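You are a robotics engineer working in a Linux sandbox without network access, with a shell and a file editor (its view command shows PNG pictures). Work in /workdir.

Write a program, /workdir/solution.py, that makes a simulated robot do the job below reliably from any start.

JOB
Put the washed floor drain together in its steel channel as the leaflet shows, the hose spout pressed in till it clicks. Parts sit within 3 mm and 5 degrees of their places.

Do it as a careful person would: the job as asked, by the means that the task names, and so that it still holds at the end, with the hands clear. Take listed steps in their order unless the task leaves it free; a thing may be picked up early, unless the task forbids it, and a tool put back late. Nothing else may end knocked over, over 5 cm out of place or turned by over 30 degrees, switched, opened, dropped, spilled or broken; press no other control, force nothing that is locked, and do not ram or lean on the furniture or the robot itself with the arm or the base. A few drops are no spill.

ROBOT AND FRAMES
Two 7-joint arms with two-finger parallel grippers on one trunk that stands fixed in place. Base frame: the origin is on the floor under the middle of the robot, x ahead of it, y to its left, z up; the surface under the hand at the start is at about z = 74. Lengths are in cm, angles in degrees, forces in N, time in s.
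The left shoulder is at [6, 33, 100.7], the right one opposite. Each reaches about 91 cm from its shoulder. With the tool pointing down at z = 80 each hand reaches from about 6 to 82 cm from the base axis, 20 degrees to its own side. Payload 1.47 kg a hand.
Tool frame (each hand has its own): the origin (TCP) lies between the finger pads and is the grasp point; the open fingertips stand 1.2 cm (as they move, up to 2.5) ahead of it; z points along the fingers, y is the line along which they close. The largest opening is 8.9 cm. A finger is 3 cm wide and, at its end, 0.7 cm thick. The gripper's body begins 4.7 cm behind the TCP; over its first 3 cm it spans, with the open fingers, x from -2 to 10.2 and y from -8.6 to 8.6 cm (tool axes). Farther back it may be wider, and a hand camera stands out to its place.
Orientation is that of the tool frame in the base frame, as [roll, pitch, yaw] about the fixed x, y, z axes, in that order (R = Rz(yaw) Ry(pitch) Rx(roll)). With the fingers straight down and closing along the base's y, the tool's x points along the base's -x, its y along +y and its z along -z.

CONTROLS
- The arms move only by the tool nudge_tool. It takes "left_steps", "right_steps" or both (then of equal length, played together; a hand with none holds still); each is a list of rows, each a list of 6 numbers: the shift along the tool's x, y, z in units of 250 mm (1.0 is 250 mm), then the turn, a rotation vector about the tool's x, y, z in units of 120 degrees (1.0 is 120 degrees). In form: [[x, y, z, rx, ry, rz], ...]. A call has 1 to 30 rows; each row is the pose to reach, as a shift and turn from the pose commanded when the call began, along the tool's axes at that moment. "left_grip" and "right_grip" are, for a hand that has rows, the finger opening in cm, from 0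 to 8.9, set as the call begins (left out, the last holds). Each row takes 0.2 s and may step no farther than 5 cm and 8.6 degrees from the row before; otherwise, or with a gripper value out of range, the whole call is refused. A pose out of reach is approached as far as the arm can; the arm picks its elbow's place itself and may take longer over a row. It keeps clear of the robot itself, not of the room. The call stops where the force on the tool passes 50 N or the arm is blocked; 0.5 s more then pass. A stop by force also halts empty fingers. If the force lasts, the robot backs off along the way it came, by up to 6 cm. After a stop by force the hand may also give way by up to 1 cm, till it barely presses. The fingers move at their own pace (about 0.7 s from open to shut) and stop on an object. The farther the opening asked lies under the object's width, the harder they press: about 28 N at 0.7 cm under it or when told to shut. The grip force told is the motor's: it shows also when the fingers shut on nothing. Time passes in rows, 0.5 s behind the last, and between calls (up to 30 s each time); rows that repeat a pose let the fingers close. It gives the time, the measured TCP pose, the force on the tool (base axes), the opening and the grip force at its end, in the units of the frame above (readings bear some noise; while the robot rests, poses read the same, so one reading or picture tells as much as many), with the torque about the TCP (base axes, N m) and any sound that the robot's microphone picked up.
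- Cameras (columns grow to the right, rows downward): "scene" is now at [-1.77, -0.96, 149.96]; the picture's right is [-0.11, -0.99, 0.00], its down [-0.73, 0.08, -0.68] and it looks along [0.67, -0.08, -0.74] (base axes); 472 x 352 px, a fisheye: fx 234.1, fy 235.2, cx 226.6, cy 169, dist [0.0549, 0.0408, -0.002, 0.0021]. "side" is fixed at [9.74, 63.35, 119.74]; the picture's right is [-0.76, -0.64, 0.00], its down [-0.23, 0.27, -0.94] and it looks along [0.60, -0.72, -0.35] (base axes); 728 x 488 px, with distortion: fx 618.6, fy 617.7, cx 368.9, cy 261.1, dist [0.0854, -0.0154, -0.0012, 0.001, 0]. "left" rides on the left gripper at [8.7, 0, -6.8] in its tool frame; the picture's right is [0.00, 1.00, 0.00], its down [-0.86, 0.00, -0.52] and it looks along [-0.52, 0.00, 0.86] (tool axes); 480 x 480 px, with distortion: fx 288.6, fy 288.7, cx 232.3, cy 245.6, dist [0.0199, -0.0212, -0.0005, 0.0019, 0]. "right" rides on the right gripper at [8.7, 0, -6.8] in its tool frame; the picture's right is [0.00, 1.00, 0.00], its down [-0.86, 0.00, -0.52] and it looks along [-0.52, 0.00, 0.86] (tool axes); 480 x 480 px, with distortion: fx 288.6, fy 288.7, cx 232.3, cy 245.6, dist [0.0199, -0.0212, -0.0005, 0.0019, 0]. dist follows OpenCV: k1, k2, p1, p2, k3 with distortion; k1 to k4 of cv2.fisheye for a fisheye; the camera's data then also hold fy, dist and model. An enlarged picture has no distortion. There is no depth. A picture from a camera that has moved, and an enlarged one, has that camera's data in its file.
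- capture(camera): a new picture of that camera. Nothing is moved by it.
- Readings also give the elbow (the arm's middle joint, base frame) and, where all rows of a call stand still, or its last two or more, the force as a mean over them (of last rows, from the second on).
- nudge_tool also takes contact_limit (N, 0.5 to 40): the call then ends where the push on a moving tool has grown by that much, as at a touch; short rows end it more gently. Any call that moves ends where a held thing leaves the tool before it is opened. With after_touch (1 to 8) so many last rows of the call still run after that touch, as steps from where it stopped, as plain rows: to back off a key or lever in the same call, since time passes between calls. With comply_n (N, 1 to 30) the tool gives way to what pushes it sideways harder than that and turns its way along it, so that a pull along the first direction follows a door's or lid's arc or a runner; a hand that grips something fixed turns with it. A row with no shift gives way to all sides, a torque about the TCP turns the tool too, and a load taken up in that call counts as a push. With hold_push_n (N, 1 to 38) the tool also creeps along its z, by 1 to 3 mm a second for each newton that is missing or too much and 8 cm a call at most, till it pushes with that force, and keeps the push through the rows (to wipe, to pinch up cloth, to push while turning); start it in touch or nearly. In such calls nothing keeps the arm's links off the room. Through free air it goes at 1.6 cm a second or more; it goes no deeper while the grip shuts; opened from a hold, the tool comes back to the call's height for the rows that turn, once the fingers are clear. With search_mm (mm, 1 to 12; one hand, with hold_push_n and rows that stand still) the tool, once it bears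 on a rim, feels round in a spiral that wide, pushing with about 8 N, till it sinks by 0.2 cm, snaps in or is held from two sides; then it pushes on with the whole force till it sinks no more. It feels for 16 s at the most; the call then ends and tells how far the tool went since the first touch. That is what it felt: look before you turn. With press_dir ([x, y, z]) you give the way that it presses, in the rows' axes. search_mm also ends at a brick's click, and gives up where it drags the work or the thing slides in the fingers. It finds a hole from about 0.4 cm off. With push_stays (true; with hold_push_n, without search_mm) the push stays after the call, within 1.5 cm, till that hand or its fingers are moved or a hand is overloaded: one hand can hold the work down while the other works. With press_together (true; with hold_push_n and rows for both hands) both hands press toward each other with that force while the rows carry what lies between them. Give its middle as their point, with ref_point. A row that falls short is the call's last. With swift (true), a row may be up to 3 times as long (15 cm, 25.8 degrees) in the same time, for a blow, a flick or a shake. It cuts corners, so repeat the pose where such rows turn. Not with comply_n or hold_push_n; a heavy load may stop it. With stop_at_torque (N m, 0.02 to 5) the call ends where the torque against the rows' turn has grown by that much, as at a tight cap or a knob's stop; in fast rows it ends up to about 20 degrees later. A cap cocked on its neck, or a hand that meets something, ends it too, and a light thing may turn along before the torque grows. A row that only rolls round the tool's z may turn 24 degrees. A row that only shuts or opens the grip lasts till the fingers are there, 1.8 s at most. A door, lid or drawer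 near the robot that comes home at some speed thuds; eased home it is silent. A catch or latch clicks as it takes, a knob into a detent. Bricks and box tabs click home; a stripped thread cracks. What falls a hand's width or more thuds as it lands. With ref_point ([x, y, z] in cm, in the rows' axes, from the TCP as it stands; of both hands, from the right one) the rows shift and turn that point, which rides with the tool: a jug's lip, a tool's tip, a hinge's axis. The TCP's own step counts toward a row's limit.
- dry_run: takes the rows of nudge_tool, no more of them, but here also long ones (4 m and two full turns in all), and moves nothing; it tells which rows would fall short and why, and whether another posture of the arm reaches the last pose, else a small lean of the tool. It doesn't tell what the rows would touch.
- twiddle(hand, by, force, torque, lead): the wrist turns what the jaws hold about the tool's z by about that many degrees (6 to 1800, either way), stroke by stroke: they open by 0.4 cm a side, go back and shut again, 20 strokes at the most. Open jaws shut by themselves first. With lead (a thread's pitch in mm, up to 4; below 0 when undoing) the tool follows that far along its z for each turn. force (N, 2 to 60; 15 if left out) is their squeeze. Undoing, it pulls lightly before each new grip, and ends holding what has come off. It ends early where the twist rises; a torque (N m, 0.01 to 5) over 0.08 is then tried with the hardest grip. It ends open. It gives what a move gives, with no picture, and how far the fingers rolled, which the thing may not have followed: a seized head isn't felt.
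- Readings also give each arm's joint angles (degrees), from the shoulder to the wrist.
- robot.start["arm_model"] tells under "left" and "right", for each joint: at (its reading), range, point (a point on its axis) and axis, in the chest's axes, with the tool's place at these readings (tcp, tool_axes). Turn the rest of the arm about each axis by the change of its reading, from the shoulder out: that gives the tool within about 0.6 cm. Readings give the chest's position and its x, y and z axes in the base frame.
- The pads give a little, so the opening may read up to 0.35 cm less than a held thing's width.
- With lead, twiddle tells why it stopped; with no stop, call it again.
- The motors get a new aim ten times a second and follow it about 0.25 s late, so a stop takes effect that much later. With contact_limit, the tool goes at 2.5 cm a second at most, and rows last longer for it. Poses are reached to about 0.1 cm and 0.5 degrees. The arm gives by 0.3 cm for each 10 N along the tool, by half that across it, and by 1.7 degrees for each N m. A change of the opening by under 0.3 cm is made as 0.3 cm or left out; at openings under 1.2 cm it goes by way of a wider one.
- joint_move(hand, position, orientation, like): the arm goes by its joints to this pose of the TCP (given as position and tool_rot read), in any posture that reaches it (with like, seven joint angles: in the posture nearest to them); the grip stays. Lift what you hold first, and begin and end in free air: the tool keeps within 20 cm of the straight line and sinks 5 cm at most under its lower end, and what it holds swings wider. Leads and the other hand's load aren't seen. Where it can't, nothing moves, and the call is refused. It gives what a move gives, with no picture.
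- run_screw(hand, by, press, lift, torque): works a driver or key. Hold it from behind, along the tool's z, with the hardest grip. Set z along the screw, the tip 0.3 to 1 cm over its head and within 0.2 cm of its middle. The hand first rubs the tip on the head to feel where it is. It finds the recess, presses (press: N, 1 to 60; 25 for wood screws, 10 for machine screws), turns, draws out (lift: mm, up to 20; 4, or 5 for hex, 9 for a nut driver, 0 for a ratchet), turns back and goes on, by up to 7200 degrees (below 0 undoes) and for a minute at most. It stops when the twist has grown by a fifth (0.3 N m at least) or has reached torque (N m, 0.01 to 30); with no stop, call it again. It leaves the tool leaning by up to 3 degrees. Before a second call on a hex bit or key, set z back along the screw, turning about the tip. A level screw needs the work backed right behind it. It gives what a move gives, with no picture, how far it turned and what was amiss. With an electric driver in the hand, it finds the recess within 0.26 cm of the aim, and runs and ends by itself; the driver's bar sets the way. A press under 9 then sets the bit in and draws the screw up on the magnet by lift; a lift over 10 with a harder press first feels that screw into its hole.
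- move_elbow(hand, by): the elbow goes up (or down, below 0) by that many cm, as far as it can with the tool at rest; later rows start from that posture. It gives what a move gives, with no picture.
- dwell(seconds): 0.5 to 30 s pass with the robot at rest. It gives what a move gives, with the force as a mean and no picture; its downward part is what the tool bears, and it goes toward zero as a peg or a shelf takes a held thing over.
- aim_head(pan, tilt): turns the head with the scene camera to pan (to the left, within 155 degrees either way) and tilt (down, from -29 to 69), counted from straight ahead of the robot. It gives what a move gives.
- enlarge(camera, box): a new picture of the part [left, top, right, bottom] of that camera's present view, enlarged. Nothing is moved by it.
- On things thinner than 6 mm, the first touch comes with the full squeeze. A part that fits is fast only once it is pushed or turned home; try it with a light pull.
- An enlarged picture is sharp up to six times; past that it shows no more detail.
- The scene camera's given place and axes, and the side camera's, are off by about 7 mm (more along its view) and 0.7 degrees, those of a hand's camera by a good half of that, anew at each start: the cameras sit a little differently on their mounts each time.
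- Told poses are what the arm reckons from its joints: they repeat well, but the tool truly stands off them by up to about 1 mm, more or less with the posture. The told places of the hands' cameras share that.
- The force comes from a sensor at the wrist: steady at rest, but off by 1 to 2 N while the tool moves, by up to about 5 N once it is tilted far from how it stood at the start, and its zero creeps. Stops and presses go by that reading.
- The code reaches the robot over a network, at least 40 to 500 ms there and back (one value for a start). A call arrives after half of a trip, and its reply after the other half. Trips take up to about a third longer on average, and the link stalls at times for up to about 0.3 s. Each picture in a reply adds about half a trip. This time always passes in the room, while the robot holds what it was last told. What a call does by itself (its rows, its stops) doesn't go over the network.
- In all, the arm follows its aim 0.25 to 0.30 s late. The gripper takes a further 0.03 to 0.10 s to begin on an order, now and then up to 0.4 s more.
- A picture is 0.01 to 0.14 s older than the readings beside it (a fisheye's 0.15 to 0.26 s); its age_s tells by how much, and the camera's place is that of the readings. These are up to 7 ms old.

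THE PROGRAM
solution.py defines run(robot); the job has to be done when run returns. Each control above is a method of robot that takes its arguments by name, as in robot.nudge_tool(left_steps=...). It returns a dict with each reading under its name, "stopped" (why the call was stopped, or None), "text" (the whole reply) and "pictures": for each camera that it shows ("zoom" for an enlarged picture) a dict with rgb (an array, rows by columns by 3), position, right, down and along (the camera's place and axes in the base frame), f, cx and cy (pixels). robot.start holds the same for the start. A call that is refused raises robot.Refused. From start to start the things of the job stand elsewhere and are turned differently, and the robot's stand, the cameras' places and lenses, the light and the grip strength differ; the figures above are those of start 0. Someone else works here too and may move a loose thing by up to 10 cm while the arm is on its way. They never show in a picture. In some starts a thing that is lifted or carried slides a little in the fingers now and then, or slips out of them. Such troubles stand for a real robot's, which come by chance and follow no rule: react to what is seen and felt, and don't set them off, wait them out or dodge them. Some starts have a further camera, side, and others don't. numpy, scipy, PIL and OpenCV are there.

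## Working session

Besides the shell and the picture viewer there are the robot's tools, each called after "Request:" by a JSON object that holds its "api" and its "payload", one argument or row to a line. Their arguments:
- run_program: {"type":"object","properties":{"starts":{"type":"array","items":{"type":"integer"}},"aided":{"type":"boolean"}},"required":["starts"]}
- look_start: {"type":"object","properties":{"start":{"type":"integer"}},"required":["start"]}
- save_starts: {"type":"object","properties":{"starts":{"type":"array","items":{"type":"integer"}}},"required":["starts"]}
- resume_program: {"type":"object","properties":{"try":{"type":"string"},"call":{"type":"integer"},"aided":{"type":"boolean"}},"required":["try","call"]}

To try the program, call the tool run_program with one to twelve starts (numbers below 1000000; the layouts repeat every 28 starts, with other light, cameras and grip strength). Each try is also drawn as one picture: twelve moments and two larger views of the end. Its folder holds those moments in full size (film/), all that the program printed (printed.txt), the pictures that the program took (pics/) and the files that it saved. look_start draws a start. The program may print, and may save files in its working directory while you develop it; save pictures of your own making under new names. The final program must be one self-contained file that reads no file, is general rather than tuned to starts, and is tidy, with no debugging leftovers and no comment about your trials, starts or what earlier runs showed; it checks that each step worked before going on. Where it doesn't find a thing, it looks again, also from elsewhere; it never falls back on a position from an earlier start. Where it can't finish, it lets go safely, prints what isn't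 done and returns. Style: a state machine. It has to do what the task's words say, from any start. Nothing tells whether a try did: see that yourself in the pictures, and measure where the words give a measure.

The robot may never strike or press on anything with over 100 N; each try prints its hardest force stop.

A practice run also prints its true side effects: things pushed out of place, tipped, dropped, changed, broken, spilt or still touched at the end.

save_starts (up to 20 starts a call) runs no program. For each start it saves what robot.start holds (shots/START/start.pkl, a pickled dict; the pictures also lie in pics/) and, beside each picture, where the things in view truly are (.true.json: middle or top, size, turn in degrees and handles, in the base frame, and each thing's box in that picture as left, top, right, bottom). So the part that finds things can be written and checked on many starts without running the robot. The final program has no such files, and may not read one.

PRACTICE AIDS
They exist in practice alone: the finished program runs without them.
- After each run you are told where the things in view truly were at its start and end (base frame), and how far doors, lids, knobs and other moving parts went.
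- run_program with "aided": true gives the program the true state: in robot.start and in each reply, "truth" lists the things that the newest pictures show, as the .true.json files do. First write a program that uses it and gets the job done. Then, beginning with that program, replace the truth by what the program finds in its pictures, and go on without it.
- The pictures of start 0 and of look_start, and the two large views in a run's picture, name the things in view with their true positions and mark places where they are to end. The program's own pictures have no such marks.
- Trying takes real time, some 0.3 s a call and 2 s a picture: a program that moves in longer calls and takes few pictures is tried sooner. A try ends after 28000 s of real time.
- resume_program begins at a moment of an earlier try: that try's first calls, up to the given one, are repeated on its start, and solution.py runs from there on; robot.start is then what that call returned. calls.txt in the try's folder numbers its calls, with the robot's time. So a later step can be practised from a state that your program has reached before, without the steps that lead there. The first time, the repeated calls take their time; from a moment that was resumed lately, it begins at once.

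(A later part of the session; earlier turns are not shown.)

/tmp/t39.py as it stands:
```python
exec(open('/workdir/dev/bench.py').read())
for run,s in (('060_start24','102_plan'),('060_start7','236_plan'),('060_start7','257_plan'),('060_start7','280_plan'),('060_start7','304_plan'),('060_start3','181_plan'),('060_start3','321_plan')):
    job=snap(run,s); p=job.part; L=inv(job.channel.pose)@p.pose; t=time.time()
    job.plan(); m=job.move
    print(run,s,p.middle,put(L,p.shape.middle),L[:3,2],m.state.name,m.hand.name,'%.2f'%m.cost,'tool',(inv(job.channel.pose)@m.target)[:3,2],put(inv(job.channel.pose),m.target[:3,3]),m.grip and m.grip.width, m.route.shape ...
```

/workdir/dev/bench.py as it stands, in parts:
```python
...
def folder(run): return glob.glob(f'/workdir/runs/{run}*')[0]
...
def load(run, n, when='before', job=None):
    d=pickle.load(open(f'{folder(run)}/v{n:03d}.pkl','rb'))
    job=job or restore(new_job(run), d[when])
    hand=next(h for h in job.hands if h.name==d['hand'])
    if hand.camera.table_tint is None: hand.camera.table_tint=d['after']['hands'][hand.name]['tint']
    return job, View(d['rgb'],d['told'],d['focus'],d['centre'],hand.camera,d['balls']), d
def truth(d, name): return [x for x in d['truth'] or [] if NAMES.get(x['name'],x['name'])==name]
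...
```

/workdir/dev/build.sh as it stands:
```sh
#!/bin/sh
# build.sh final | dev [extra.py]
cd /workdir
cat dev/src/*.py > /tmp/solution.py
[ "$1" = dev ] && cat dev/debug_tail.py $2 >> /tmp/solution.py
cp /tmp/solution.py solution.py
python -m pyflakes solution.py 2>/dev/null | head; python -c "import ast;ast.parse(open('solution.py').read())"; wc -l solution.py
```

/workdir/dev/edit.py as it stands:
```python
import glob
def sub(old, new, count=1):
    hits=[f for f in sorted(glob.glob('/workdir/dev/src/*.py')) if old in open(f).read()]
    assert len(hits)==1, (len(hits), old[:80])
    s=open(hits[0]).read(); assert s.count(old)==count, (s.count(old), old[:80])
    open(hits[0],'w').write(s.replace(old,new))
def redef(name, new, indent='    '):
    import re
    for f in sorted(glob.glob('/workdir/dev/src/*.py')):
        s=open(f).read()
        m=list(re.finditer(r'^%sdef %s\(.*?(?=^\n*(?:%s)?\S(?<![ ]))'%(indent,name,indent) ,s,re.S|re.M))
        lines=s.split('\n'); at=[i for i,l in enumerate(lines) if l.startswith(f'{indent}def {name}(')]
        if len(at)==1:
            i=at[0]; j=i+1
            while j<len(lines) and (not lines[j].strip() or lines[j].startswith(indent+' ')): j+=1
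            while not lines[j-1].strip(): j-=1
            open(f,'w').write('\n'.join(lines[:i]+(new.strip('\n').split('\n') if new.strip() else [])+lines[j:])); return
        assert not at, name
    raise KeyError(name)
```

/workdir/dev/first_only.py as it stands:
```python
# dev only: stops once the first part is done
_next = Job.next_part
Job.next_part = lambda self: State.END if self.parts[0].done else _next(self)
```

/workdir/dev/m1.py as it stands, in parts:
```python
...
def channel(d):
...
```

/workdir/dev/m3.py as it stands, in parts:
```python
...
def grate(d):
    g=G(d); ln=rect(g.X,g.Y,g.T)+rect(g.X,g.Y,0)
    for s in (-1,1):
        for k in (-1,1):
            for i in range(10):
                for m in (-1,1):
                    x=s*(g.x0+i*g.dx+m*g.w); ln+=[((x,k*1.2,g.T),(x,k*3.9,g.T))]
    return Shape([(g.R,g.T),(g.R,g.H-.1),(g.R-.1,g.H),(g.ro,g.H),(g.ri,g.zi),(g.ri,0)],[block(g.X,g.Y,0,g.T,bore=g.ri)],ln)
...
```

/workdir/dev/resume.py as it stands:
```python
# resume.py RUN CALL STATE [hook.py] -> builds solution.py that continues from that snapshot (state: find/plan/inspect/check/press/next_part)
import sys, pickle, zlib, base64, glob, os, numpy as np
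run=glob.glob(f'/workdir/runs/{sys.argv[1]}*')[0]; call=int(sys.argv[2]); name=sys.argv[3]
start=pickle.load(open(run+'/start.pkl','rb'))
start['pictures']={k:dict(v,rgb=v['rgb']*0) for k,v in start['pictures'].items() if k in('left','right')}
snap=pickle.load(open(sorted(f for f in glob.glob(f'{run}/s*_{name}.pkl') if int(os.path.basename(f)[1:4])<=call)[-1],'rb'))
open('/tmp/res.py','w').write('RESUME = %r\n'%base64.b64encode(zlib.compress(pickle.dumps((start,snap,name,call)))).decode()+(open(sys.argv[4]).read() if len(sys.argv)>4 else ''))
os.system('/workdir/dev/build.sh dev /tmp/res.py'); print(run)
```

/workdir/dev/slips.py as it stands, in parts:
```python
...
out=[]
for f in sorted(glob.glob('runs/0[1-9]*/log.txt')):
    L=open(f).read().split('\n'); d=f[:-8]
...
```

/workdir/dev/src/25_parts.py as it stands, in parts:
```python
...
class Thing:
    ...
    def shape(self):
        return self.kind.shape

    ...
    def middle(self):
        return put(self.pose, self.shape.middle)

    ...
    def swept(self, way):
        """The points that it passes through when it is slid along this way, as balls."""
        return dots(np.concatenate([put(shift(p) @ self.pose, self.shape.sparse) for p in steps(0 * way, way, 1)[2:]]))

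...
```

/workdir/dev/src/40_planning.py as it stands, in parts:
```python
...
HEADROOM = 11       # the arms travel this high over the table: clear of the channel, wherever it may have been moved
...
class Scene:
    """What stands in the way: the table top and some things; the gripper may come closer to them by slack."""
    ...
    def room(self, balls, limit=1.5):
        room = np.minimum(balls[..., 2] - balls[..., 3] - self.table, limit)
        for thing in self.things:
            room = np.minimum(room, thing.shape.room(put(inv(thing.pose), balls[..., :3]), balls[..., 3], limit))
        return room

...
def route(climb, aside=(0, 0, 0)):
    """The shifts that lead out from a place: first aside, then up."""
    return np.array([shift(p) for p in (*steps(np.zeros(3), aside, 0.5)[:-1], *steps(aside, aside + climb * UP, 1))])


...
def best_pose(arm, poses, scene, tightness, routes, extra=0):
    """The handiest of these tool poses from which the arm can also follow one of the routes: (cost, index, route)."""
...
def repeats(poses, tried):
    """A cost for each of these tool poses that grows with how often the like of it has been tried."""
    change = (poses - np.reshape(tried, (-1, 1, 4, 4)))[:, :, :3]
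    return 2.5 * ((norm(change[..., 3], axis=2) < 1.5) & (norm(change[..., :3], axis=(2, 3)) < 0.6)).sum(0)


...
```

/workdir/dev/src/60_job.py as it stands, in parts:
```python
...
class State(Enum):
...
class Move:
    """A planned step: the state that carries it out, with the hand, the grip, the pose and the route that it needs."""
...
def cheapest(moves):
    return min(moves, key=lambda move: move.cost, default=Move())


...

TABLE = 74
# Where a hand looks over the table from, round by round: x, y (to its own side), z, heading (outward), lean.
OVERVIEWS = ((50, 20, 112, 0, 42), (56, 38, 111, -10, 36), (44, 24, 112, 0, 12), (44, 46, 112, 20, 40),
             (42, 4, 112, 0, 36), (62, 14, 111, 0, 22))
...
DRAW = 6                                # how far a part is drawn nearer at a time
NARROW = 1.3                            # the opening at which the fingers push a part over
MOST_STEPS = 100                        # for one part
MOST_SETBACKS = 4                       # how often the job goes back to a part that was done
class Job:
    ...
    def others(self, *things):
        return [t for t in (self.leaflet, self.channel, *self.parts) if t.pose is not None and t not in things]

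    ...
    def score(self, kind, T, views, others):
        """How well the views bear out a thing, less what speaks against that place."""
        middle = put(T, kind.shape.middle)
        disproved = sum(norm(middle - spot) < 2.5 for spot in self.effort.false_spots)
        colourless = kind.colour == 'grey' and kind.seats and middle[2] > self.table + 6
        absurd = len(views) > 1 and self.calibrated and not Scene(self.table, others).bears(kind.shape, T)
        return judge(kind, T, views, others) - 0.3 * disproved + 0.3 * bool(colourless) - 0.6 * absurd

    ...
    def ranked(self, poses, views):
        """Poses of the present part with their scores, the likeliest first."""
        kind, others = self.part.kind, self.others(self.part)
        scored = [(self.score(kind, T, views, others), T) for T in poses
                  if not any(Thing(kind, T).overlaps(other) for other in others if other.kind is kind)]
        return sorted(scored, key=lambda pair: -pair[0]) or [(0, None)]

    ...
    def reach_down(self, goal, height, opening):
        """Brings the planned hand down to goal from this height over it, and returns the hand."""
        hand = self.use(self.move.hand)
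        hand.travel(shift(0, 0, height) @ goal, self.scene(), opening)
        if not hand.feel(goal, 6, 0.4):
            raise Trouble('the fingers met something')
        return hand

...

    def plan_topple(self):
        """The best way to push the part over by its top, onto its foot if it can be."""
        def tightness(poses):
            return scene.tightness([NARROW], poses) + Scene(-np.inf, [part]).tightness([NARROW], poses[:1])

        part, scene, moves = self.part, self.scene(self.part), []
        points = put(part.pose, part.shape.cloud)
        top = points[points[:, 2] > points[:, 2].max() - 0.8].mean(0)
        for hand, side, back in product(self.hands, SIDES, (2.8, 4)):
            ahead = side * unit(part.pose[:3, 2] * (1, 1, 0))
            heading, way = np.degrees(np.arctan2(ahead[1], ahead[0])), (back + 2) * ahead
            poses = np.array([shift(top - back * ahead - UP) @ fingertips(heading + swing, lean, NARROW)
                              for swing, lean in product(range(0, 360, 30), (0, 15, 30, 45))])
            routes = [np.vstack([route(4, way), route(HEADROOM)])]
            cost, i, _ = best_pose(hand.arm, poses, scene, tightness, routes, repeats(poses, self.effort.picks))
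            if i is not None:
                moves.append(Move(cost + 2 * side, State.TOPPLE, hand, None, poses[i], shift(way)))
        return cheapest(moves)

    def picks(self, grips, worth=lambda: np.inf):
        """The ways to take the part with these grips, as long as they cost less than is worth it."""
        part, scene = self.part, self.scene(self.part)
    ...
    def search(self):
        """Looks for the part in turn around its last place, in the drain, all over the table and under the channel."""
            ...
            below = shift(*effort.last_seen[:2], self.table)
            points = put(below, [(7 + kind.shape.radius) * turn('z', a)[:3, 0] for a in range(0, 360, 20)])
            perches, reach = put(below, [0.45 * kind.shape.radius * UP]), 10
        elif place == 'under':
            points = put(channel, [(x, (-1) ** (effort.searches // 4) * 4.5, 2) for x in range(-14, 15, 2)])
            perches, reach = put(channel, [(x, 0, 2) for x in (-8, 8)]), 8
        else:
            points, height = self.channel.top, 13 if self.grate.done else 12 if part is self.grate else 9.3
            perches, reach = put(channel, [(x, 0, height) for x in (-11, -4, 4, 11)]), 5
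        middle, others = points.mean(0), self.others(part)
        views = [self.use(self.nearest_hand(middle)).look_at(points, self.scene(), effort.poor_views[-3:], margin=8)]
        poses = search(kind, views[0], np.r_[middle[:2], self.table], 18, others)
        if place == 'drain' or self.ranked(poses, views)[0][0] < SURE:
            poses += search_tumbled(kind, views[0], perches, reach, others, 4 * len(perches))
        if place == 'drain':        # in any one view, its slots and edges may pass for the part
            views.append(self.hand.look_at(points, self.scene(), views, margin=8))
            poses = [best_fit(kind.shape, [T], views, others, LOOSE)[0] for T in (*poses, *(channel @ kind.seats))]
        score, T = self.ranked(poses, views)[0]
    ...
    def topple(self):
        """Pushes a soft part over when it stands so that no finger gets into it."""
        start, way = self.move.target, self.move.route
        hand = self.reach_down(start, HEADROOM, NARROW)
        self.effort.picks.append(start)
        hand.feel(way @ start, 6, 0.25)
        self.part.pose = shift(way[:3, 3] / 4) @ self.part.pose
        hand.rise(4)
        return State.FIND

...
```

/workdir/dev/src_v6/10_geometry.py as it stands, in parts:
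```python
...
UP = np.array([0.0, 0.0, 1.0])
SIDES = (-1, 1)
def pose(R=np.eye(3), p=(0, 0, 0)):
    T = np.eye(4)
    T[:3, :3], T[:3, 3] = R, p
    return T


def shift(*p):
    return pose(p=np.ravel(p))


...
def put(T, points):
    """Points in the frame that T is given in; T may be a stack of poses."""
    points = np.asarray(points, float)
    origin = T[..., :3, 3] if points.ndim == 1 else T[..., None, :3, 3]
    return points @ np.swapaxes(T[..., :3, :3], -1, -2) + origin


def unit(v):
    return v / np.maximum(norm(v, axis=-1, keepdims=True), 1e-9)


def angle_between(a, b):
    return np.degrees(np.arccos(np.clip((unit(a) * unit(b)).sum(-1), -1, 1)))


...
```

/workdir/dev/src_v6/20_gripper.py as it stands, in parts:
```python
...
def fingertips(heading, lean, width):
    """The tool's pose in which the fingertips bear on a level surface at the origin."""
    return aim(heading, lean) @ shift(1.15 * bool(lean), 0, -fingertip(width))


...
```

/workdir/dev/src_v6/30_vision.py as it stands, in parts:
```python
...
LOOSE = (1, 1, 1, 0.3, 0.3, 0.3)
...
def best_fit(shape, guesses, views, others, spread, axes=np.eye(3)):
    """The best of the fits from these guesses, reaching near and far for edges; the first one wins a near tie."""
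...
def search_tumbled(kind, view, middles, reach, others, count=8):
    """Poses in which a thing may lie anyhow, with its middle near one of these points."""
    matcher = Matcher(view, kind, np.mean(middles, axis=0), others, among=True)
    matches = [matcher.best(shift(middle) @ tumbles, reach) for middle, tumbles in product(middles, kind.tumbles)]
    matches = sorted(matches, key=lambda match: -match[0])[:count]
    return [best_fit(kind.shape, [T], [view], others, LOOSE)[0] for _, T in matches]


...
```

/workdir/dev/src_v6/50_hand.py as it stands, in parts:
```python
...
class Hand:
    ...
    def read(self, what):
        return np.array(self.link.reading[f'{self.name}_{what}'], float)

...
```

View /tmp/s.png

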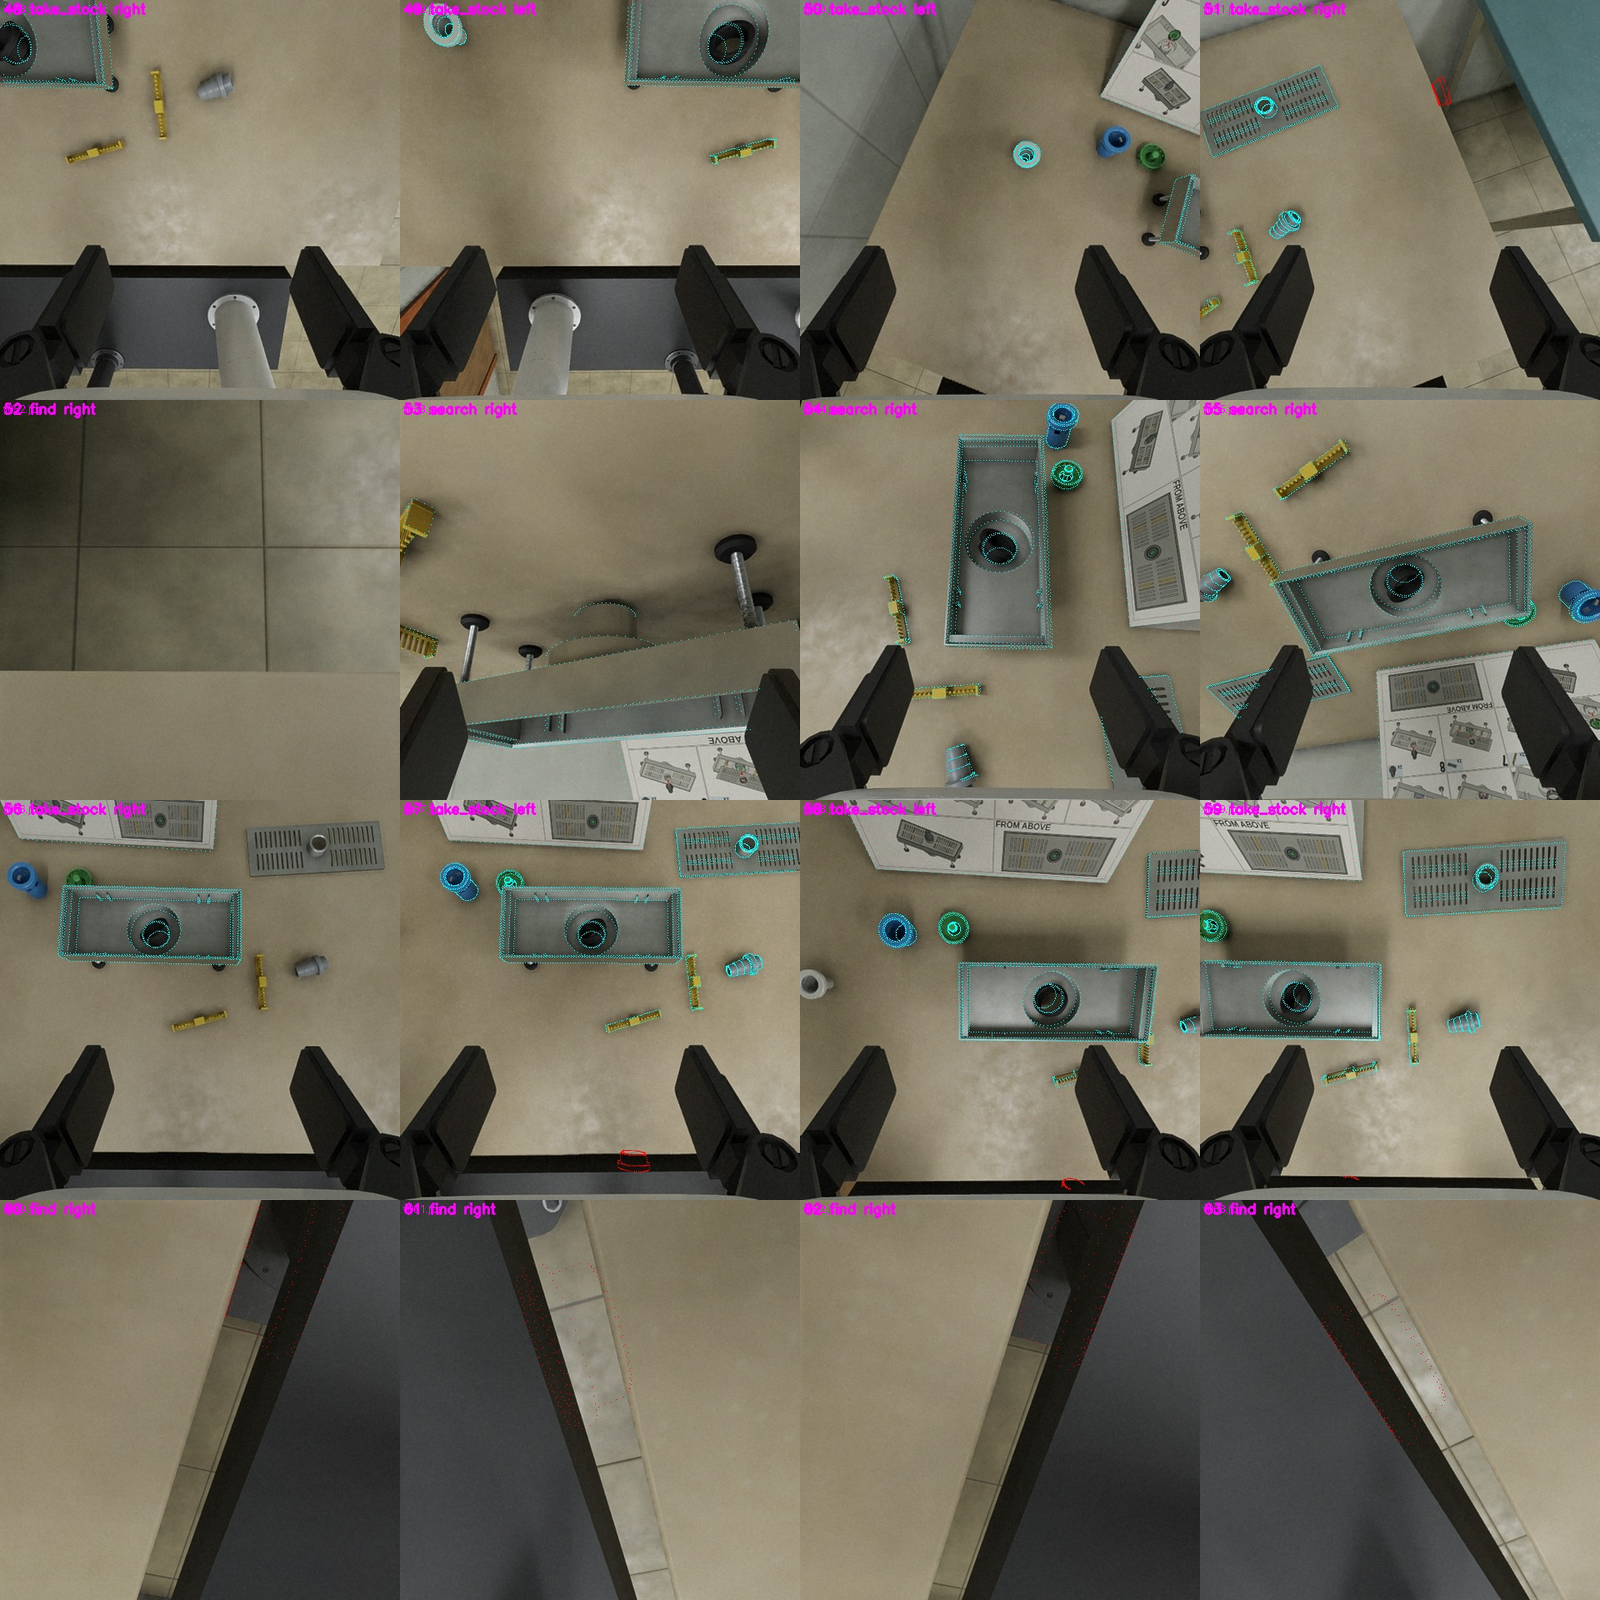

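```bash
cd /workdir; cat dev/src/30_vision.py
```

```text
# ---------------------------------------------------------------- seeing

# Warmth and greenness of each colour, counted from the table's own.
TINTS = {'grey': (-0.24, -0.025), 'blue': (-1.2, 0.08), 'green': (-0.24, 0.56), 'yellow': (0.85, 0.34)}
STEEL_WARMTH = (-0.275, -0.22)
# How far (cm) a fit looks for edges, step by step.
WIDE = (0.8, 0.8, 0.6, 0.6, 0.45, 0.45, 0.3)
COARSE = (0.3, 0.2, 0.2, 0.14, 0.1)
FINE = (0.1, 0.07, 0.05, 0.035, 0.025, 0.025)
# How far a fit may stray from its guess: three shifts (cm), three turns (radians).
ON_TABLE = (1, 1, 0.01, 0.003, 0.003, 0.3)
LEVEL = (1, 1, 0.1, 0.003, 0.003, 0.3)
ROUGHLY_LEVEL = (1, 1, 1, 0.02, 0.02, 0.3)
LOOSE = (1, 1, 1, 0.3, 0.3, 0.3)
IN_HAND = (0.5, 0.15, 0.3, 0.05, 0.3, 0.1)
# The likeness and the edge that a hidden pixel counts with.
UNKNOWN = (0.3, 0, 0)


def ramp(x, low, high):
    return np.clip((x - low) / (high - low), 0, 1)


def doubled(x, y):
    """A direction as a vector of twice its angle, so that opposite directions agree."""
    return np.stack([x * x - y * y, 2 * x * y], -1)


@dataclass
class Camera:
    """What is learnt about a hand's camera: how it sits on its mount and how the table looks to it."""
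    mount: np.ndarray = field(default_factory=lambda: np.eye(4))
    table_tint: np.ndarray = None


class View:
    """A pinhole picture, with the balls of the grippers that may hide things in it."""

    def __init__(self, rgb, told, focus, centre, camera, balls):
        self.rgb, self.told, self.focus, self.centre = rgb, told, focus, np.array(centre, float)
        self.camera, self.balls = camera, balls
        self.size = np.array(rgb.shape[1::-1])
        soft = cv2.GaussianBlur(np.sqrt(rgb.astype(np.float32) + 4) * 16, (0, 0), 0.9)
        self.slopes = [cv2.Scharr(soft, cv2.CV_32F, *d) / 32 for d in ((1, 0), (0, 1))]

    @classmethod
    def of(cls, picture, camera, balls):
        axes = Rotation.from_matrix(np.array([picture[k] for k in ('right', 'down', 'along')], float).T)
        told = pose(axes.as_matrix(), picture['position'])
        return cls(picture['rgb'], told, picture['f'], (picture['cx'], picture['cy']), camera, balls)

    @property
    def T(self):
        return self.told @ self.camera.mount

    @property
    def eye(self):
        return self.T[:3, 3]

    def project(self, points):
        local = put(inv(self.T), points)
        return local[..., :2] / np.maximum(local[..., 2:], 0.1) * self.focus + self.centre

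    def rays(self, pixels):
        flat = (pixels - self.centre) / self.focus
        return unit(np.concatenate([flat, np.ones_like(flat[..., :1])], -1)) @ self.T[:3, :3].T

    def scale(self, point):
        """Pixels to the cm at this point."""
        return self.focus / max(put(inv(self.T), point)[2], 1)

    def shrunk(self, factor):
        size = np.round(self.size * min(factor, 1)).astype(int)
        k = size / self.size
        rgb = cv2.resize(self.rgb, tuple(size), interpolation=cv2.INTER_AREA)
        return View(rgb, self.told, self.focus * k.mean(), (self.centre + 0.5) * k - 0.5, self.camera, self.balls)

    def tint(self):
        """Warmth, greenness and brightness of every pixel."""
        r, g, b = np.moveaxis(np.log(cv2.GaussianBlur(self.rgb.astype(np.float32), (0, 0), 0.7) + 8), -1, 0)
        return np.stack([r - b, g - (r + b) / 2], -1), (r + g + b) / 3

    def likeness(self, colour):
        """How well each pixel matches a colour, from 0 to 1."""
        tint, light = self.tint()
        if colour == 'printed':
            return ramp(cv2.GaussianBlur(np.abs(light - cv2.medianBlur(light, 5)), (0, 0), 2.5), 0.008, 0.025)
        tint, light = tint - self.camera.table_tint, light - np.percentile(light, 70)
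        if colour == 'black':
            return ramp(light, -0.6, -1) * ramp(norm(tint - TINTS['grey'], axis=-1), 0.4, 0.25)
        wanted = np.array(TINTS[colour])
        along = tint @ wanted / (wanted @ wanted)
        across = norm(tint - along[..., None] * wanted, axis=-1)
        if colour == 'grey':
            return ramp(along, 0.3, 0.7) * ramp(along, 2.6, 2) * ramp(across, 0.2, 0.12)
        return ramp(along, 0.25, 0.5) * ramp(across, 0.6 * norm(wanted), 0.4 * norm(wanted))

    def unlike(self, steel):
        """How surely each pixel shows something else than these steel things: it lies beside them, or is bluer."""
        warmth, inside = self.tint()[0][..., 0] - self.camera.table_tint[0], self.covered(steel) & ~self.covered()
        usual = np.clip(np.median(warmth[inside]) if inside.any() else 0, *STEEL_WARMTH)
        return np.where(inside, ramp(usual - warmth, 0.01, 0.04), 1)

    def depth(self, shape, T, rays):
        """The distance to a shape along each ray."""
        return shape.cast(put(inv(T), self.eye), rays.reshape(-1, 3) @ T[:3, :3]).reshape(rays.shape[:-1])

    def covered(self, things=(), seen=None):
        """Which pixels show a gripper or one of these things, unless the seen thing stands before it."""
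        mask = np.zeros(self.rgb.shape[:2], np.uint8)
        for ball in self.balls[put(inv(self.T), self.balls[:, :3])[:, 2] > self.balls[:, 3] + 0.5]:
            centre, radius = self.project(ball[:3]), (1.1 * ball[3] + 0.25) * self.scale(ball[:3])
            cv2.circle(mask, tuple(int(v) for v in centre), int(radius) + 1, 1, -1)
        rays = self.rays(np.stack(np.meshgrid(*[np.arange(1, n, 3) for n in self.size]), -1))
        limit = 1e3
        if seen:
            limit = cv2.erode(np.minimum(self.depth(seen.shape, seen.pose, rays), limit), np.ones((5, 5))) - 0.3
        for thing in things:
            hit = (self.depth(thing.shape, thing.pose, rays) < limit).astype(np.uint8)
            mask |= cv2.dilate(cv2.resize(hit, tuple(self.size), interpolation=cv2.INTER_NEAREST), np.ones((3, 3)))
        return mask > 0

    def outline(self, shape, T, others=None):
        """A shape's edge points, their pixels and the normals there; with others, only those in plain sight."""
        points, tangents = shape.outline(put(inv(T), self.eye))
        points, tangents = put(T, points), tangents @ T[:3, :3].T
        pixels = self.project(points)
        along = (self.project(points + 0.01 * tangents) - pixels) * 100
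        keep = norm(along, axis=1) > 0.3 * self.scale(put(T, shape.middle))
        if others is not None:
            keep &= ((pixels > 4) & (pixels < self.size - 5)).all(1)
            keep[keep] = in_sight(self.eye, points[keep], self.balls, others)
        return points[keep], pixels[keep], unit(along[keep]) @ np.array([[0, 1], [-1, 0]])

    def nearest_edges(self, pixels, normals, blur):
        """The offset to the picture's edges along each normal, and how surely there is one within blur pixels."""
        offsets = np.arange(-int(3 * blur + 3), int(3 * blur + 3) + 1)
        at = (pixels[:, None] + offsets[:, None] * normals[:, None]).astype(np.float32)
        gx, gy = (cv2.remap(slope, at[..., 0], at[..., 1], cv2.INTER_LINEAR) for slope in self.slopes)
        nx, ny = normals.T[..., None, None]
        across, along = norm(gx * nx + gy * ny, axis=2), norm(gy * nx - gx * ny, axis=2)
        before, here, after = across[:, :-2], across[:, 1:-1], across[:, 2:]
        peak = (here > before) & (here >= after) & (here > 2 * along[:, 1:-1])
        offset = offsets[1:-1] + peak * 0.5 * (before - after) / np.minimum(before - 2 * here + after, -1e-6)
        weight = peak * here ** 2 / (here ** 2 + 16) * np.exp(-0.5 * (offset / blur) ** 2)
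        total = weight.sum(1)
        return (weight * offset).sum(1) / (total + 1e-9), total / (total + 0.3)


def in_sight(eye, points, balls, things):
    """Which points are hidden from eye by none of the balls and none of the things."""
    rays, distance = unit(points - eye), norm(points - eye, axis=1)
    away = balls[:, :3] - eye
    away, radius = away[norm(away, axis=1) > balls[:, 3]], balls[norm(away, axis=1) > balls[:, 3], 3]
    along = rays @ away.T
    grazed = (away ** 2).sum(1) - along ** 2 < (radius + 0.08) ** 2
    shown = ~(grazed & (along > 0) & (along < distance[:, None])).any(1)
    for thing in things:
        to = put(thing.pose, thing.shape.middle) - eye
        near = shown & (to @ to - (rays @ to) ** 2 < thing.shape.radius ** 2)
        depth = thing.shape.cast(put(inv(thing.pose), eye), rays[near] @ thing.pose[:3, :3])
        shown[near] = depth > distance[near] - 0.1
    return shown


def fit(shape, T, views, others=(), spread=ON_TABLE, blurs=COARSE + FINE, axes=np.eye(3), camera=None):
    """Draws a pose onto the edges in the views; returns it and how much of its outline the pictures bear out.

    spread counts along axes. If a camera is given, its mount is fitted along with the pose.
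    """
    middle, frame = put(T, shape.middle), np.kron(np.eye(4), axes)
    prior = frame @ np.diag(np.r_[spread, [0.5] * 3, [0.01] * 3] ** -2.0) @ frame.T
    x, now, support = np.zeros(12), T, 0
    mount = camera.mount if camera else None
    for blur in blurs:
        H, g, found = prior.copy(), -prior @ x, []
        for view in views:
            points, pixels, normals = view.outline(shape, now, others)
            if len(points) < 12:
                continue
            sigma = max(0.7, blur * view.scale(middle))
            offset, sure = view.nearest_edges(pixels, normals, sigma)
            local = put(inv(view.T), points)
            push = np.c_[normals, -(normals * local[:, :2]).sum(1) / local[:, 2]] * view.focus / local[:, 2:]
            world = push @ view.T[:3, :3].T
            J = np.c_[world, np.cross(points - middle - x[:3], world), -push, -np.cross(local, push)]
            J[:, 6:] *= camera is not None
            weight = sure * 20 / max(len(points), 100) / sigma ** 2
            H, g = H + J.T @ (J * weight[:, None]), g + J.T @ (weight * offset)
            found.append(sure)
        x += np.linalg.solve(H, g)
        now = shift(middle) @ twist(x[:6]) @ shift(-middle) @ T
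        support = np.concatenate(found).mean() if found else 0
        if camera:
            camera.mount = mount @ twist(x[6:])
    return now, support


def best_fit(shape, guesses, views, others, spread, axes=np.eye(3)):
    """The best of the fits from these guesses, reaching near and far for edges; the first one wins a near tie."""
    fits = [fit(shape, T, views, others, spread, blurs + FINE, axes)
            for T, blurs in product(guesses, (COARSE, WIDE + COARSE))]
    best = max(fits, key=lambda result: result[1])[0]
    fits += [fit(shape, best @ shift(x, 0, 0), views, others, spread, axes=axes) for x in shape.echoes]
    return max(fits, key=lambda result: result[1] + 0.01 * (result is fits[0]))


class Matcher:
    """Slides drawings of one kind of thing over a shrunk view, and scores colour and edges together.

    What the other things cover counts as unknown, unless the thing may lie among them or is seen before them.
    """

    def __init__(self, view, kind, near, others, seen=None, among=False):
        self.shape = kind.shape
        self.view = view = view.shrunk(np.interp(self.shape.radius, (3, 6, 17), (6, 4.5, 2)) / view.scale(near))
        gx, gy = view.slopes
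        edges = doubled(gx, gy).sum(2) / ((gx ** 2 + gy ** 2).sum(2) + 25)[..., None]
        self.maps = np.dstack([view.likeness(kind.colour), cv2.GaussianBlur(edges, (0, 0), 0.6)]).astype(np.float32)
        if self.shape is SPOUT:     # the grate is grey as well, and its slots would pass for the spout's ribs
            unlike = view.unlike([thing for thing in others if thing.shape in (CHANNEL, GRATE)])
            self.maps *= np.dstack([unlike] + 2 * [cv2.dilate(unlike, np.ones((3, 3)))])
        self.maps[view.covered(() if among else others, seen)] = UNKNOWN

    def spots(self, area, count):
        """The points of a grid around which the colour is densest."""
        columns, rows = np.moveaxis(self.view.project(area), -1, 0).astype(np.float32)
        seen = cv2.remap(self.maps[..., 0], columns, rows, cv2.INTER_LINEAR)
        sigma = 0.4 * self.shape.radius / norm(area[0, 1] - area[0, 0])
        heap = cv2.GaussianBlur(seen, (0, 0), sigma) - 0.6 * cv2.GaussianBlur(seen, (0, 0), 2 * sigma)
        peaks = (heap == cv2.dilate(heap, np.ones((2 * int(sigma) + 1,) * 2))) & (heap > 0.06)
        return area[peaks][np.argsort(-heap[peaks])[:count]]

    def match(self, T, reach):
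        """The best score for a level shift within reach of pose T, and the pose that has it."""
        view, middle = self.view, put(T, self.shape.middle)
        pixels = view.project(put(T, self.shape.sparse))
        low, high = np.floor(pixels.min(0)).astype(int) - 6, np.ceil(pixels.max(0)).astype(int) + 7
        if (high - low).max() > 250:
            return 0, T
        grid = np.stack(np.meshgrid(*map(np.arange, low, high)), -1)
        inside = np.isfinite(view.depth(self.shape, T, view.rays(grid))).astype(np.float32)
        ring = cv2.dilate(inside, np.ones((5, 5))) - inside
        drawing = np.zeros(inside.shape + (3,), np.float32)
        drawing[..., 0] = inside / (inside.sum() + 1) - ring / (ring.sum() + 1)
        _, pixels, normals = view.outline(self.shape, T)
        column, row = np.clip(np.round(pixels).astype(int) - low, 0, high - low - 1).T
        np.add.at(drawing[..., 1:], (row, column), 1.5 * doubled(*normals.T) / max(len(row), 1))
        margin = int(reach * view.scale(middle))
        size = tuple(high - low + 2 * margin)
        window = cv2.warpAffine(self.maps, np.c_[np.eye(2), margin - low], size, borderValue=UNKNOWN)
        _, score, _, best = cv2.minMaxLoc(cv2.matchTemplate(window, drawing, cv2.TM_CCORR))
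        ray = view.rays(view.project(middle) + best - margin)
        return score, shift(view.eye + ray * (middle - view.eye)[2] / ray[2] - middle) @ T

    def best(self, poses, reach):
        """The best match for a group of poses."""
        matches = sorted((self.match(T, reach) for T in poses), key=lambda match: -match[0])
        return max((self.match(T, 0.2 * self.shape.radius) for _, T in matches[:3]), key=lambda match: match[0])


def judge(kind, T, views, others=()):
    """How well the views bear out a thing at this pose, by colour and by edges."""
    middle, scores = put(T, kind.shape.middle), []
    for view in views:
        shown = len(view.outline(kind.shape, T, others)[0]) / max(len(view.outline(kind.shape, T)[0]), 1)
        if shown > 0.3:
            support = fit(kind.shape, T, [view], others, LOOSE, FINE)[1] * min(shown / 0.7, 1)
            scores.append(Matcher(view, kind, middle, others, Thing(kind, T)).match(T, 0.5)[0] + support)
    return np.mean(scores) if scores else 0


def search(kind, view, around, reach, others=(), spread=ON_TABLE, count=4):
    """Poses in which a thing may rest within reach of a point, on the level surface through that point."""
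    matcher, grid = Matcher(view, kind, around, others), np.arange(-reach, reach, 0.5)
    area = around + np.stack(np.meshgrid(grid, grid, put(kind.rests[0][0], kind.shape.middle)[2]), -1)[:, :, 0]
    matches = [matcher.best(shift(*spot[:2], around[2]) @ rests, 0.5 * kind.shape.radius)
               for spot, rests in product(matcher.spots(area, count), kind.rests)]
    return [best_fit(kind.shape, [T], [view], others, spread)[0] for score, T in matches if score > 0.45]


def search_tumbled(kind, view, middles, reach, others, count=8):
    """Poses in which a thing may lie anyhow, with its middle near one of these points."""
    matcher = Matcher(view, kind, np.mean(middles, axis=0), others, among=True)
    matches = [matcher.best(shift(middle) @ tumbles, reach) for middle, tumbles in product(middles, kind.tumbles)]
    matches = sorted(matches, key=lambda match: -match[0])[:count]
    return [best_fit(kind.shape, [T], [view], others, LOOSE)[0] for _, T in matches]


def fit_mount(camera, shape, views, poses):
    """Finds the mount that makes a thing's poses in single views agree; returns its pose."""
    corners = shape.middle + shape.half * list(product(SIDES, repeat=3))
    seen = [put(inv(view.T) @ T, corners) for view, T in zip(views, poses)]

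    def misfit(x):
        wanted = put(poses[0] @ twist(x[:6]), corners)
        errors = [put(view.told @ twist(x[6:]), points) - wanted for view, points in zip(views, seen)]
        return np.r_[np.ravel(errors), 0.2 * x[6:9], 10 * x[9:]]

    x = least_squares(misfit, np.zeros(12), loss='soft_l1', f_scale=0.1).x
    camera.mount = twist(x[6:])
    return flattened(poses[0] @ twist(x[:6]))
```

```bash
cd /workdir; cat > /tmp/e.py <<'E'
exec(open('/workdir/dev/edit.py').read())
sub("""NARROW = 1.3                            # the opening at which the fingers push a part over
""", """SPREAD = 2.6                            # the opening for pushing a ring over: too wide for it to slip over both fingers
""")
sub("hand = self.reach_down(start, HEADROOM, NARROW)", "hand = self.reach_down(start, HEADROOM, SPREAD)")
redef('plan_topple', '''
    def plan_topple(self):
        """The best way to push the part over by its top: to where it has room, and onto its foot if it can be."""
        def tightness(poses):
            return scene.tightness([SPREAD], poses) + Scene(-np.inf, [part]).tightness([SPREAD], poses[:1])

        part, scene, moves = self.part, self.scene(self.part), []
        points = put(part.pose, part.shape.cloud)
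        top = points[points[:, 2] > points[:, 2].max() - 0.8].mean(0)
        for hand, side, back in product(self.hands, SIDES, (2.8, 4)):
            ahead = side * unit(part.pose[:3, 2] * (1, 1, 0))
            heading, way = np.degrees(np.arctan2(ahead[1], ahead[0])), (back + 2) * ahead
            poses = np.array([shift(top - back * ahead - UP) @ fingertips(heading + swing, lean, SPREAD)
                              for swing, lean in product(range(0, 360, 30), (0, 15, 30, 45))])
            routes = [np.vstack([route(4, way), route(HEADROOM)])]
            cost, i, _ = best_pose(hand.arm, poses, scene, tightness, routes, repeats(poses, self.effort.picks))
            if i is not None:
                cost += 4 * (side > 0) + 8 * (scene.room(part.swept(3 * ahead + 0.6 * UP)).min() < 0.2)
                moves.append(Move(cost, State.TOPPLE, hand, None, poses[i], shift(way)))
        return cheapest(moves)
''')
sub("""        middle = put(T, kind.shape.middle)
        disproved =""", """        middle = put(T, kind.shape.middle)
        if middle[0] < STAND:
            return 0
        disproved =""")
sub("""TABLE = 74
""", """TABLE = 74
STAND = 23      # the robot's own stand shows up to here, and is as dark as the seal
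""")
sub("""            perches, reach = put(channel, [(x, 0, height) for x in (-11, -4, 4, 11)]), 5
""", """            mouth = put(kind.seats[0], kind.shape.middle) + 1.3 * UP
            perches, reach = put(channel, [mouth, *((x, 0, height) for x in (-11, -4, 4, 11))]), 5
""")
E
python /tmp/e.py; dev/build.sh final;  awk 'length>120{print FILENAME": "FNR}' dev/src/*.py
sed -i "s/('060_start7','236_plan'),('060_start7','257_plan'),('060_start7','280_plan'),('060_start7','304_plan'),/('053_start13','336_plan'),('053_start13','118_plan'),('058_start13','349_plan'),/" /tmp/t39.py; python /tmp/t39.py
cat > /tmp/t40.py <<'E'
exec(open('/workdir/dev/bench.py').read())
# the drain search on saved view pairs
import re
for run in sys.argv[1:]:
    log=open(folder(run)+'/log.txt').read()
    for block in re.findall(r'^SEARCH.*?(?=^[A-Z])',log,re.S|re.M):
        ns=[int(n) for n in re.findall(r'^    v(\d+)',block,re.M)]
        if len(ns)!=2: continue
        job,v0,d0=load(run,ns[0]); _,v1,d1=load(run,ns[1],job=job)
        part=job.part; kind=part.kind; channel=job.channel.pose; others=job.others(part); views=[v0,v1]
        height = 13 if job.grate.done else 12 if part is job.grate else 9.3
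        mouth = put(kind.seats[0], kind.shape.middle) + 1.3 * UP
        out=[]
        for extra in ([],[mouth]):
            perches=put(channel,[*extra,*((x,0,height) for x in (-11,-4,4,11))])
            poses=search(kind,v0,np.r_[job.channel.top.mean(0)[:2],job.table],18,others)+search_tumbled(kind,v0,perches,5,others,4*len(perches))
            poses=[best_fit(kind.shape,[T],views,others,LOOSE)[0] for T in (*poses,*(channel@kind.seats))]
            s,T=job.ranked(poses,views)[0]
            out.append('%.2f %s tilt %.0f'%(s,put(inv(channel)@T,kind.shape.middle),angle_between(T[:3,2],UP)) if T is not None else 'none')
        tr=truth(d0,kind.name) or truth(d1,kind.name)
        print(run,ns,kind.name,out,[(put(inv(channel),x['centre']),x['tilt']) for x in tr],flush=True)
E
python /tmp/t40.py 060_start7 060_start3 > /tmp/a.txt & python /tmp/t40.py 060_start9 060_start20 060_start1 053_start12 053_start13 > /tmp/b.txt; wait; cat /tmp/a.txt /tmp/b.txt
```

```text
2231 solution.py
060_start24 102_plan [65.24 18.29 84.08] [11.   -3.72 10.09] [-0.25  0.92  0.31] TOPPLE left 4.00 tool [-0.07 -0.25 -0.97] [11.93 -8.   14.48] None [-1.59  5.79  0.  ] 1.8s
053_start13 336_plan [41.89  0.89 83.97] [10.96  3.69  9.95] [-0.16 -0.94  0.31] TOPPLE right 4.00 tool [-0.  0. -1.] [11.63  7.59 14.11] None [-1.01 -5.91  0.  ] 1.6s
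053_start13 118_plan [52.96 -2.54 80.5 ] [ 0.16 -0.44  6.51] [-0.27  0.96  0.04] TOPPLE right 8.00 tool [-0. -0. -1.] [-0.67  2.59 10.48] None [ 1.29 -4.62  0.  ] 0.7s
058_start13 349_plan [42.22  0.99 84.09] [10.77  3.41 10.07] [ 0.03 -0.95  0.31] TOPPLE left 8.00 tool [-0.  0. -1.] [10.91 -0.62 14.24] None [-0.2  6.   0. ] 1.6s
060_start3 181_plan [53.46  4.79 80.21] [-0.39  0.44  6.33] [ 0.76 -0.49  0.43] TOPPLE left 8.00 tool [-0.  0. -1.] [ 2.75 -1.57 10.49] None [-5.05  3.24  0.  ] 1.5s
060_start3 321_plan [53.21  5.   80.48] [-0.13  0.63  6.6 ] [ 0.28 -0.96  0.06] TOPPLE right 8.00 tool [-0. -0. -1.] [ 0.74 -2.35 10.58] None [-1.35  4.61  0.  ] 0.4s
060_start7 [23, 24] seal ['1.89 [ 1.21 -1.47  6.28] tilt 177', '1.89 [ 1.21 -1.47  6.28] tilt 177'] [(array([ 1.16, -1.22,  6.6 ]), 180)]
060_start7 [33, 34] seal ['1.99 [ 1.12 -1.44  6.38] tilt 178', '1.99 [ 1.12 -1.44  6.38] tilt 178'] [(array([ 1.07, -1.28,  6.59]), 180)]
060_start7 [54, 55] seal ['1.19 [-1.33  0.22  8.1 ] tilt 135', '2.15 [-0.24  0.36  6.12] tilt 41'] [(array([-0.3 ,  0.45,  6.24]), 40)]
060_start7 [74, 75] seal ['1.22 [-1.83  0.39  8.75] tilt 141', '2.14 [-0.35  0.5   6.37] tilt 42'] [(array([-0.38,  0.53,  6.35]), 40)]
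060_start7 [85, 86] seal ['2.19 [-0.16 -0.05  6.38] tilt 34', '2.20 [-0.17 -0.07  6.31] tilt 33'] [(array([-0.24,  0.16,  6.53]), 34)]
060_start7 [100, 101] seal ['2.01 [1.08 0.18 6.78] tilt 179', '2.00 [0.93 0.07 6.39] tilt 179'] [(array([0.91, 0.2 , 6.61]), 180)]
060_start3 [30, 31] seal ['2.12 [-0.29  0.2   6.1 ] tilt 32', '2.12 [-0.3  0.2  6.1] tilt 32'] [(array([-0.14,  0.18,  6.27]), 32)]
060_start3 [45, 46] seal ['1.33 [-0.12  0.68  5.05] tilt 19', '1.74 [-0.44  0.34  6.33] tilt 65'] [(array([-0.4 ,  0.3 ,  6.52]), 64)]
060_start3 [57, 58] seal ['1.94 [-1.63  0.99  6.54] tilt 1', '1.94 [-1.64  0.99  6.54] tilt 1'] [(array([-1.45,  0.99,  6.6 ]), 0)]
060_start3 [68, 69] seal ['2.15 [ 0.02 -0.11  5.69] tilt 13', '2.20 [-0.   -0.08  5.82] tilt 17'] [(array([ 0.07, -0.07,  6.  ]), 19)]
060_start3 [83, 84] seal ['1.28 [-0.17 -0.03  5.22] tilt 8', '2.07 [-0.17  0.61  6.53] tilt 86'] [(array([-0.05,  0.53,  6.71]), 86)]
060_start3 [96, 97] seal ['2.26 [0.01 0.05 5.9 ] tilt 19', '2.26 [0.01 0.05 5.9 ] tilt 19'] [(array([0.13, 0.07, 5.98]), 19)]
060_start9 [21, 22] seal ['1.52 [-0.05 -0.02  5.4 ] tilt 5', '2.07 [-0.07  0.24  5.64] tilt 41'] [(array([-0.18, -0.32,  6.29]), 36)]
060_start9 [31, 32] seal ['2.39 [-0.18 -0.38  6.18] tilt 39', '2.39 [-0.18 -0.38  6.17] tilt 39'] [(array([-0.26, -0.32,  6.32]), 39)]
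060_start9 [45, 46] seal ['2.08 [-0.02 -0.28  6.82] tilt 103', '2.09 [-0.02 -0.27  6.81] tilt 103'] [(array([-0.07, -0.29,  7.  ]), 103)]
060_start9 [58, 59] seal ['1.58 [-1.06  1.34  7.41] tilt 170', '1.89 [-0.63  1.21  6.43] tilt 179'] [(array([-0.66,  1.21,  6.59]), 180)]
060_start20 [23, 24] seal ['2.36 [7.53 2.66 8.89] tilt 8', '2.36 [7.53 2.66 8.89] tilt 8'] [(array([7.6 , 2.51, 8.97]), 7)]
060_start20 [34, 35] seal ['2.29 [-0.03  0.04  5.96] tilt 22', '2.30 [-0.03  0.03  5.93] tilt 22'] [(array([ 0.07, -0.08,  6.09]), 23)]
060_start20 [51, 52] seal ['1.33 [-0.11  0.3   5.62] tilt 19', '1.91 [ 0.09 -0.05  6.85] tilt 125'] [(array([ 0.12, -0.14,  7.01]), 122)]
060_start20 [66, 67] seal ['2.25 [-0.18 -0.31  6.2 ] tilt 40', '2.25 [-0.18 -0.31  6.2 ] tilt 40'] [(array([-0.14, -0.43,  6.18]), 39)]
060_start1 [23, 24] seal ['1.54 [ 0.18 -0.21  5.4 ] tilt 11', '2.02 [0.4  0.15 6.16] tilt 42'] [(array([0.51, 0.16, 6.2 ]), 42)]
053_start12 [29, 30] seal ['2.21 [ 0.44 -0.29  6.2 ] tilt 45', '2.21 [ 0.44 -0.29  6.2 ] tilt 45'] [(array([ 0.59, -0.26,  6.33]), 45)]
053_start13 [21, 22] seal ['2.47 [ 0.23 -0.4   6.16] tilt 41', '2.47 [ 0.23 -0.4   6.16] tilt 41'] [(array([ 0.4 , -0.38,  6.18]), 42)]
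053_start13 [54, 55] seal ['1.27 [ 0.02 -0.12  5.54] tilt 5', '2.02 [ 0.2  -0.54  6.57] tilt 92'] [(array([ 0.36, -0.62,  6.59]), 91)]
053_start13 [68, 69] seal ['1.51 [ 0.03 -0.62  5.04] tilt 6', '2.25 [ 0.14 -0.67  6.53] tilt 92'] [(array([ 0.35, -0.65,  6.62]), 91)]
053_start13 [80, 81] seal ['0.95 [-0.04 -0.1   4.64] tilt 1', '1.15 [0.04 0.15 4.91] tilt 153'] [(array([-2.33,  4.51, 30.48]), 90)]
053_start13 [90, 91] seal ['1.92 [10.99  3.65  9.97] tilt 72', '1.93 [10.99  3.65  9.97] tilt 72'] [(array([11.1 ,  3.66, 10.08]), 72)]
053_start13 [102, 103] seal ['1.16 [ 3.31 -9.78  2.57] tilt 86', '1.16 [ 3.31 -9.78  2.57] tilt 86'] [(array([  9.02, -12.55,  24.56]), 80)]
053_start13 [110, 111] seal ['1.01 [0.47 0.12 4.2 ] tilt 8', '1.16 [0.12 0.   4.65] tilt 156'] [(array([ 33.01, -22.7 , -71.44]), 72)]
053_start13 [120, 121] seal ['1.00 [0.43 0.25 4.17] tilt 10', '1.18 [0.07 0.12 4.81] tilt 152'] [(array([ 33.01, -22.7 , -71.44]), 72)]
053_start13 [128, 129] seal ['1.04 [14.11  3.21  8.7 ] tilt 57', '1.13 [-0.24  0.49  5.11] tilt 175'] [(array([ 33.01, -22.7 , -71.44]), 72)]
```

```bash
cd /workdir; python dev/resume.py 060_start24 102 plan dev/first_only.py
```

```text
2355 solution.py
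/workdir/runs/060_start24
```

Request:
{"api": "resume_program", "payload": {
  "try": "060_start24",
  "call": 102,
  "aided": true
}}

```text
start 24: the program ran to its end; ended at 446 s after 79 calls; force stops 0; side effects: none; picture: runs/061_start24/film.png
truly, at the start (base frame, cm): drain channel middle [62.6, 6.9, 79.3], turned 95.0 degrees; drain seal middle [68.1, 29.5, 75.2], turned 127.0 degrees; odour trap middle [75.3, 45.2, 76.7], turned 115.0 degrees; dip tube middle [43.0, 33.1, 76.4], turned -29.0 degrees; hair basket middle [77.7, 10.7, 75.4], turned -115.0 degrees; hair comb middle [61.5, -21.0, 75.1], turned 10.0 degrees; hair comb middle [63.0, -40.0, 75.1], turned -13.0 degrees; drain grate middle [78.9, -24.4, 75.0], turned -97.0 degrees; hose spout middle [52.6, -33.5, 75.8], turned 144.0 degrees
truly, at the end (base frame, cm): drain channel middle [62.6, 6.9, 79.3], turned 95.0 degrees; drain seal middle [62.7, 6.9, 78.9], turned -94.0 degrees; odour trap middle [75.3, 45.2, 76.7], turned 115.0 degrees; dip tube middle [43.0, 33.1, 76.4], turned -29.0 degrees; hair basket middle [77.7, 10.7, 75.4], turned -115.0 degrees; hair comb middle [61.5, -21.0, 75.1], turned 10.0 degrees; hair comb middle [63.0, -40.0, 75.1], turned -13.0 degrees; drain grate middle [78.9, -24.4, 75.0], turned -97.0 degrees; hose spout middle [52.6, -33.5, 75.8], turned 144.0 degrees; floor drain leaflet middle [99.3, 13.8, 87.3], turned -90.0 degrees
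The seal sits within 0.8 mm and 0.4 degrees of its place.
Not done: odour trap, dip tube, hair basket, hair comb, hair comb, grate, hose spout
real 339 s, calls 181, pictures 20
```

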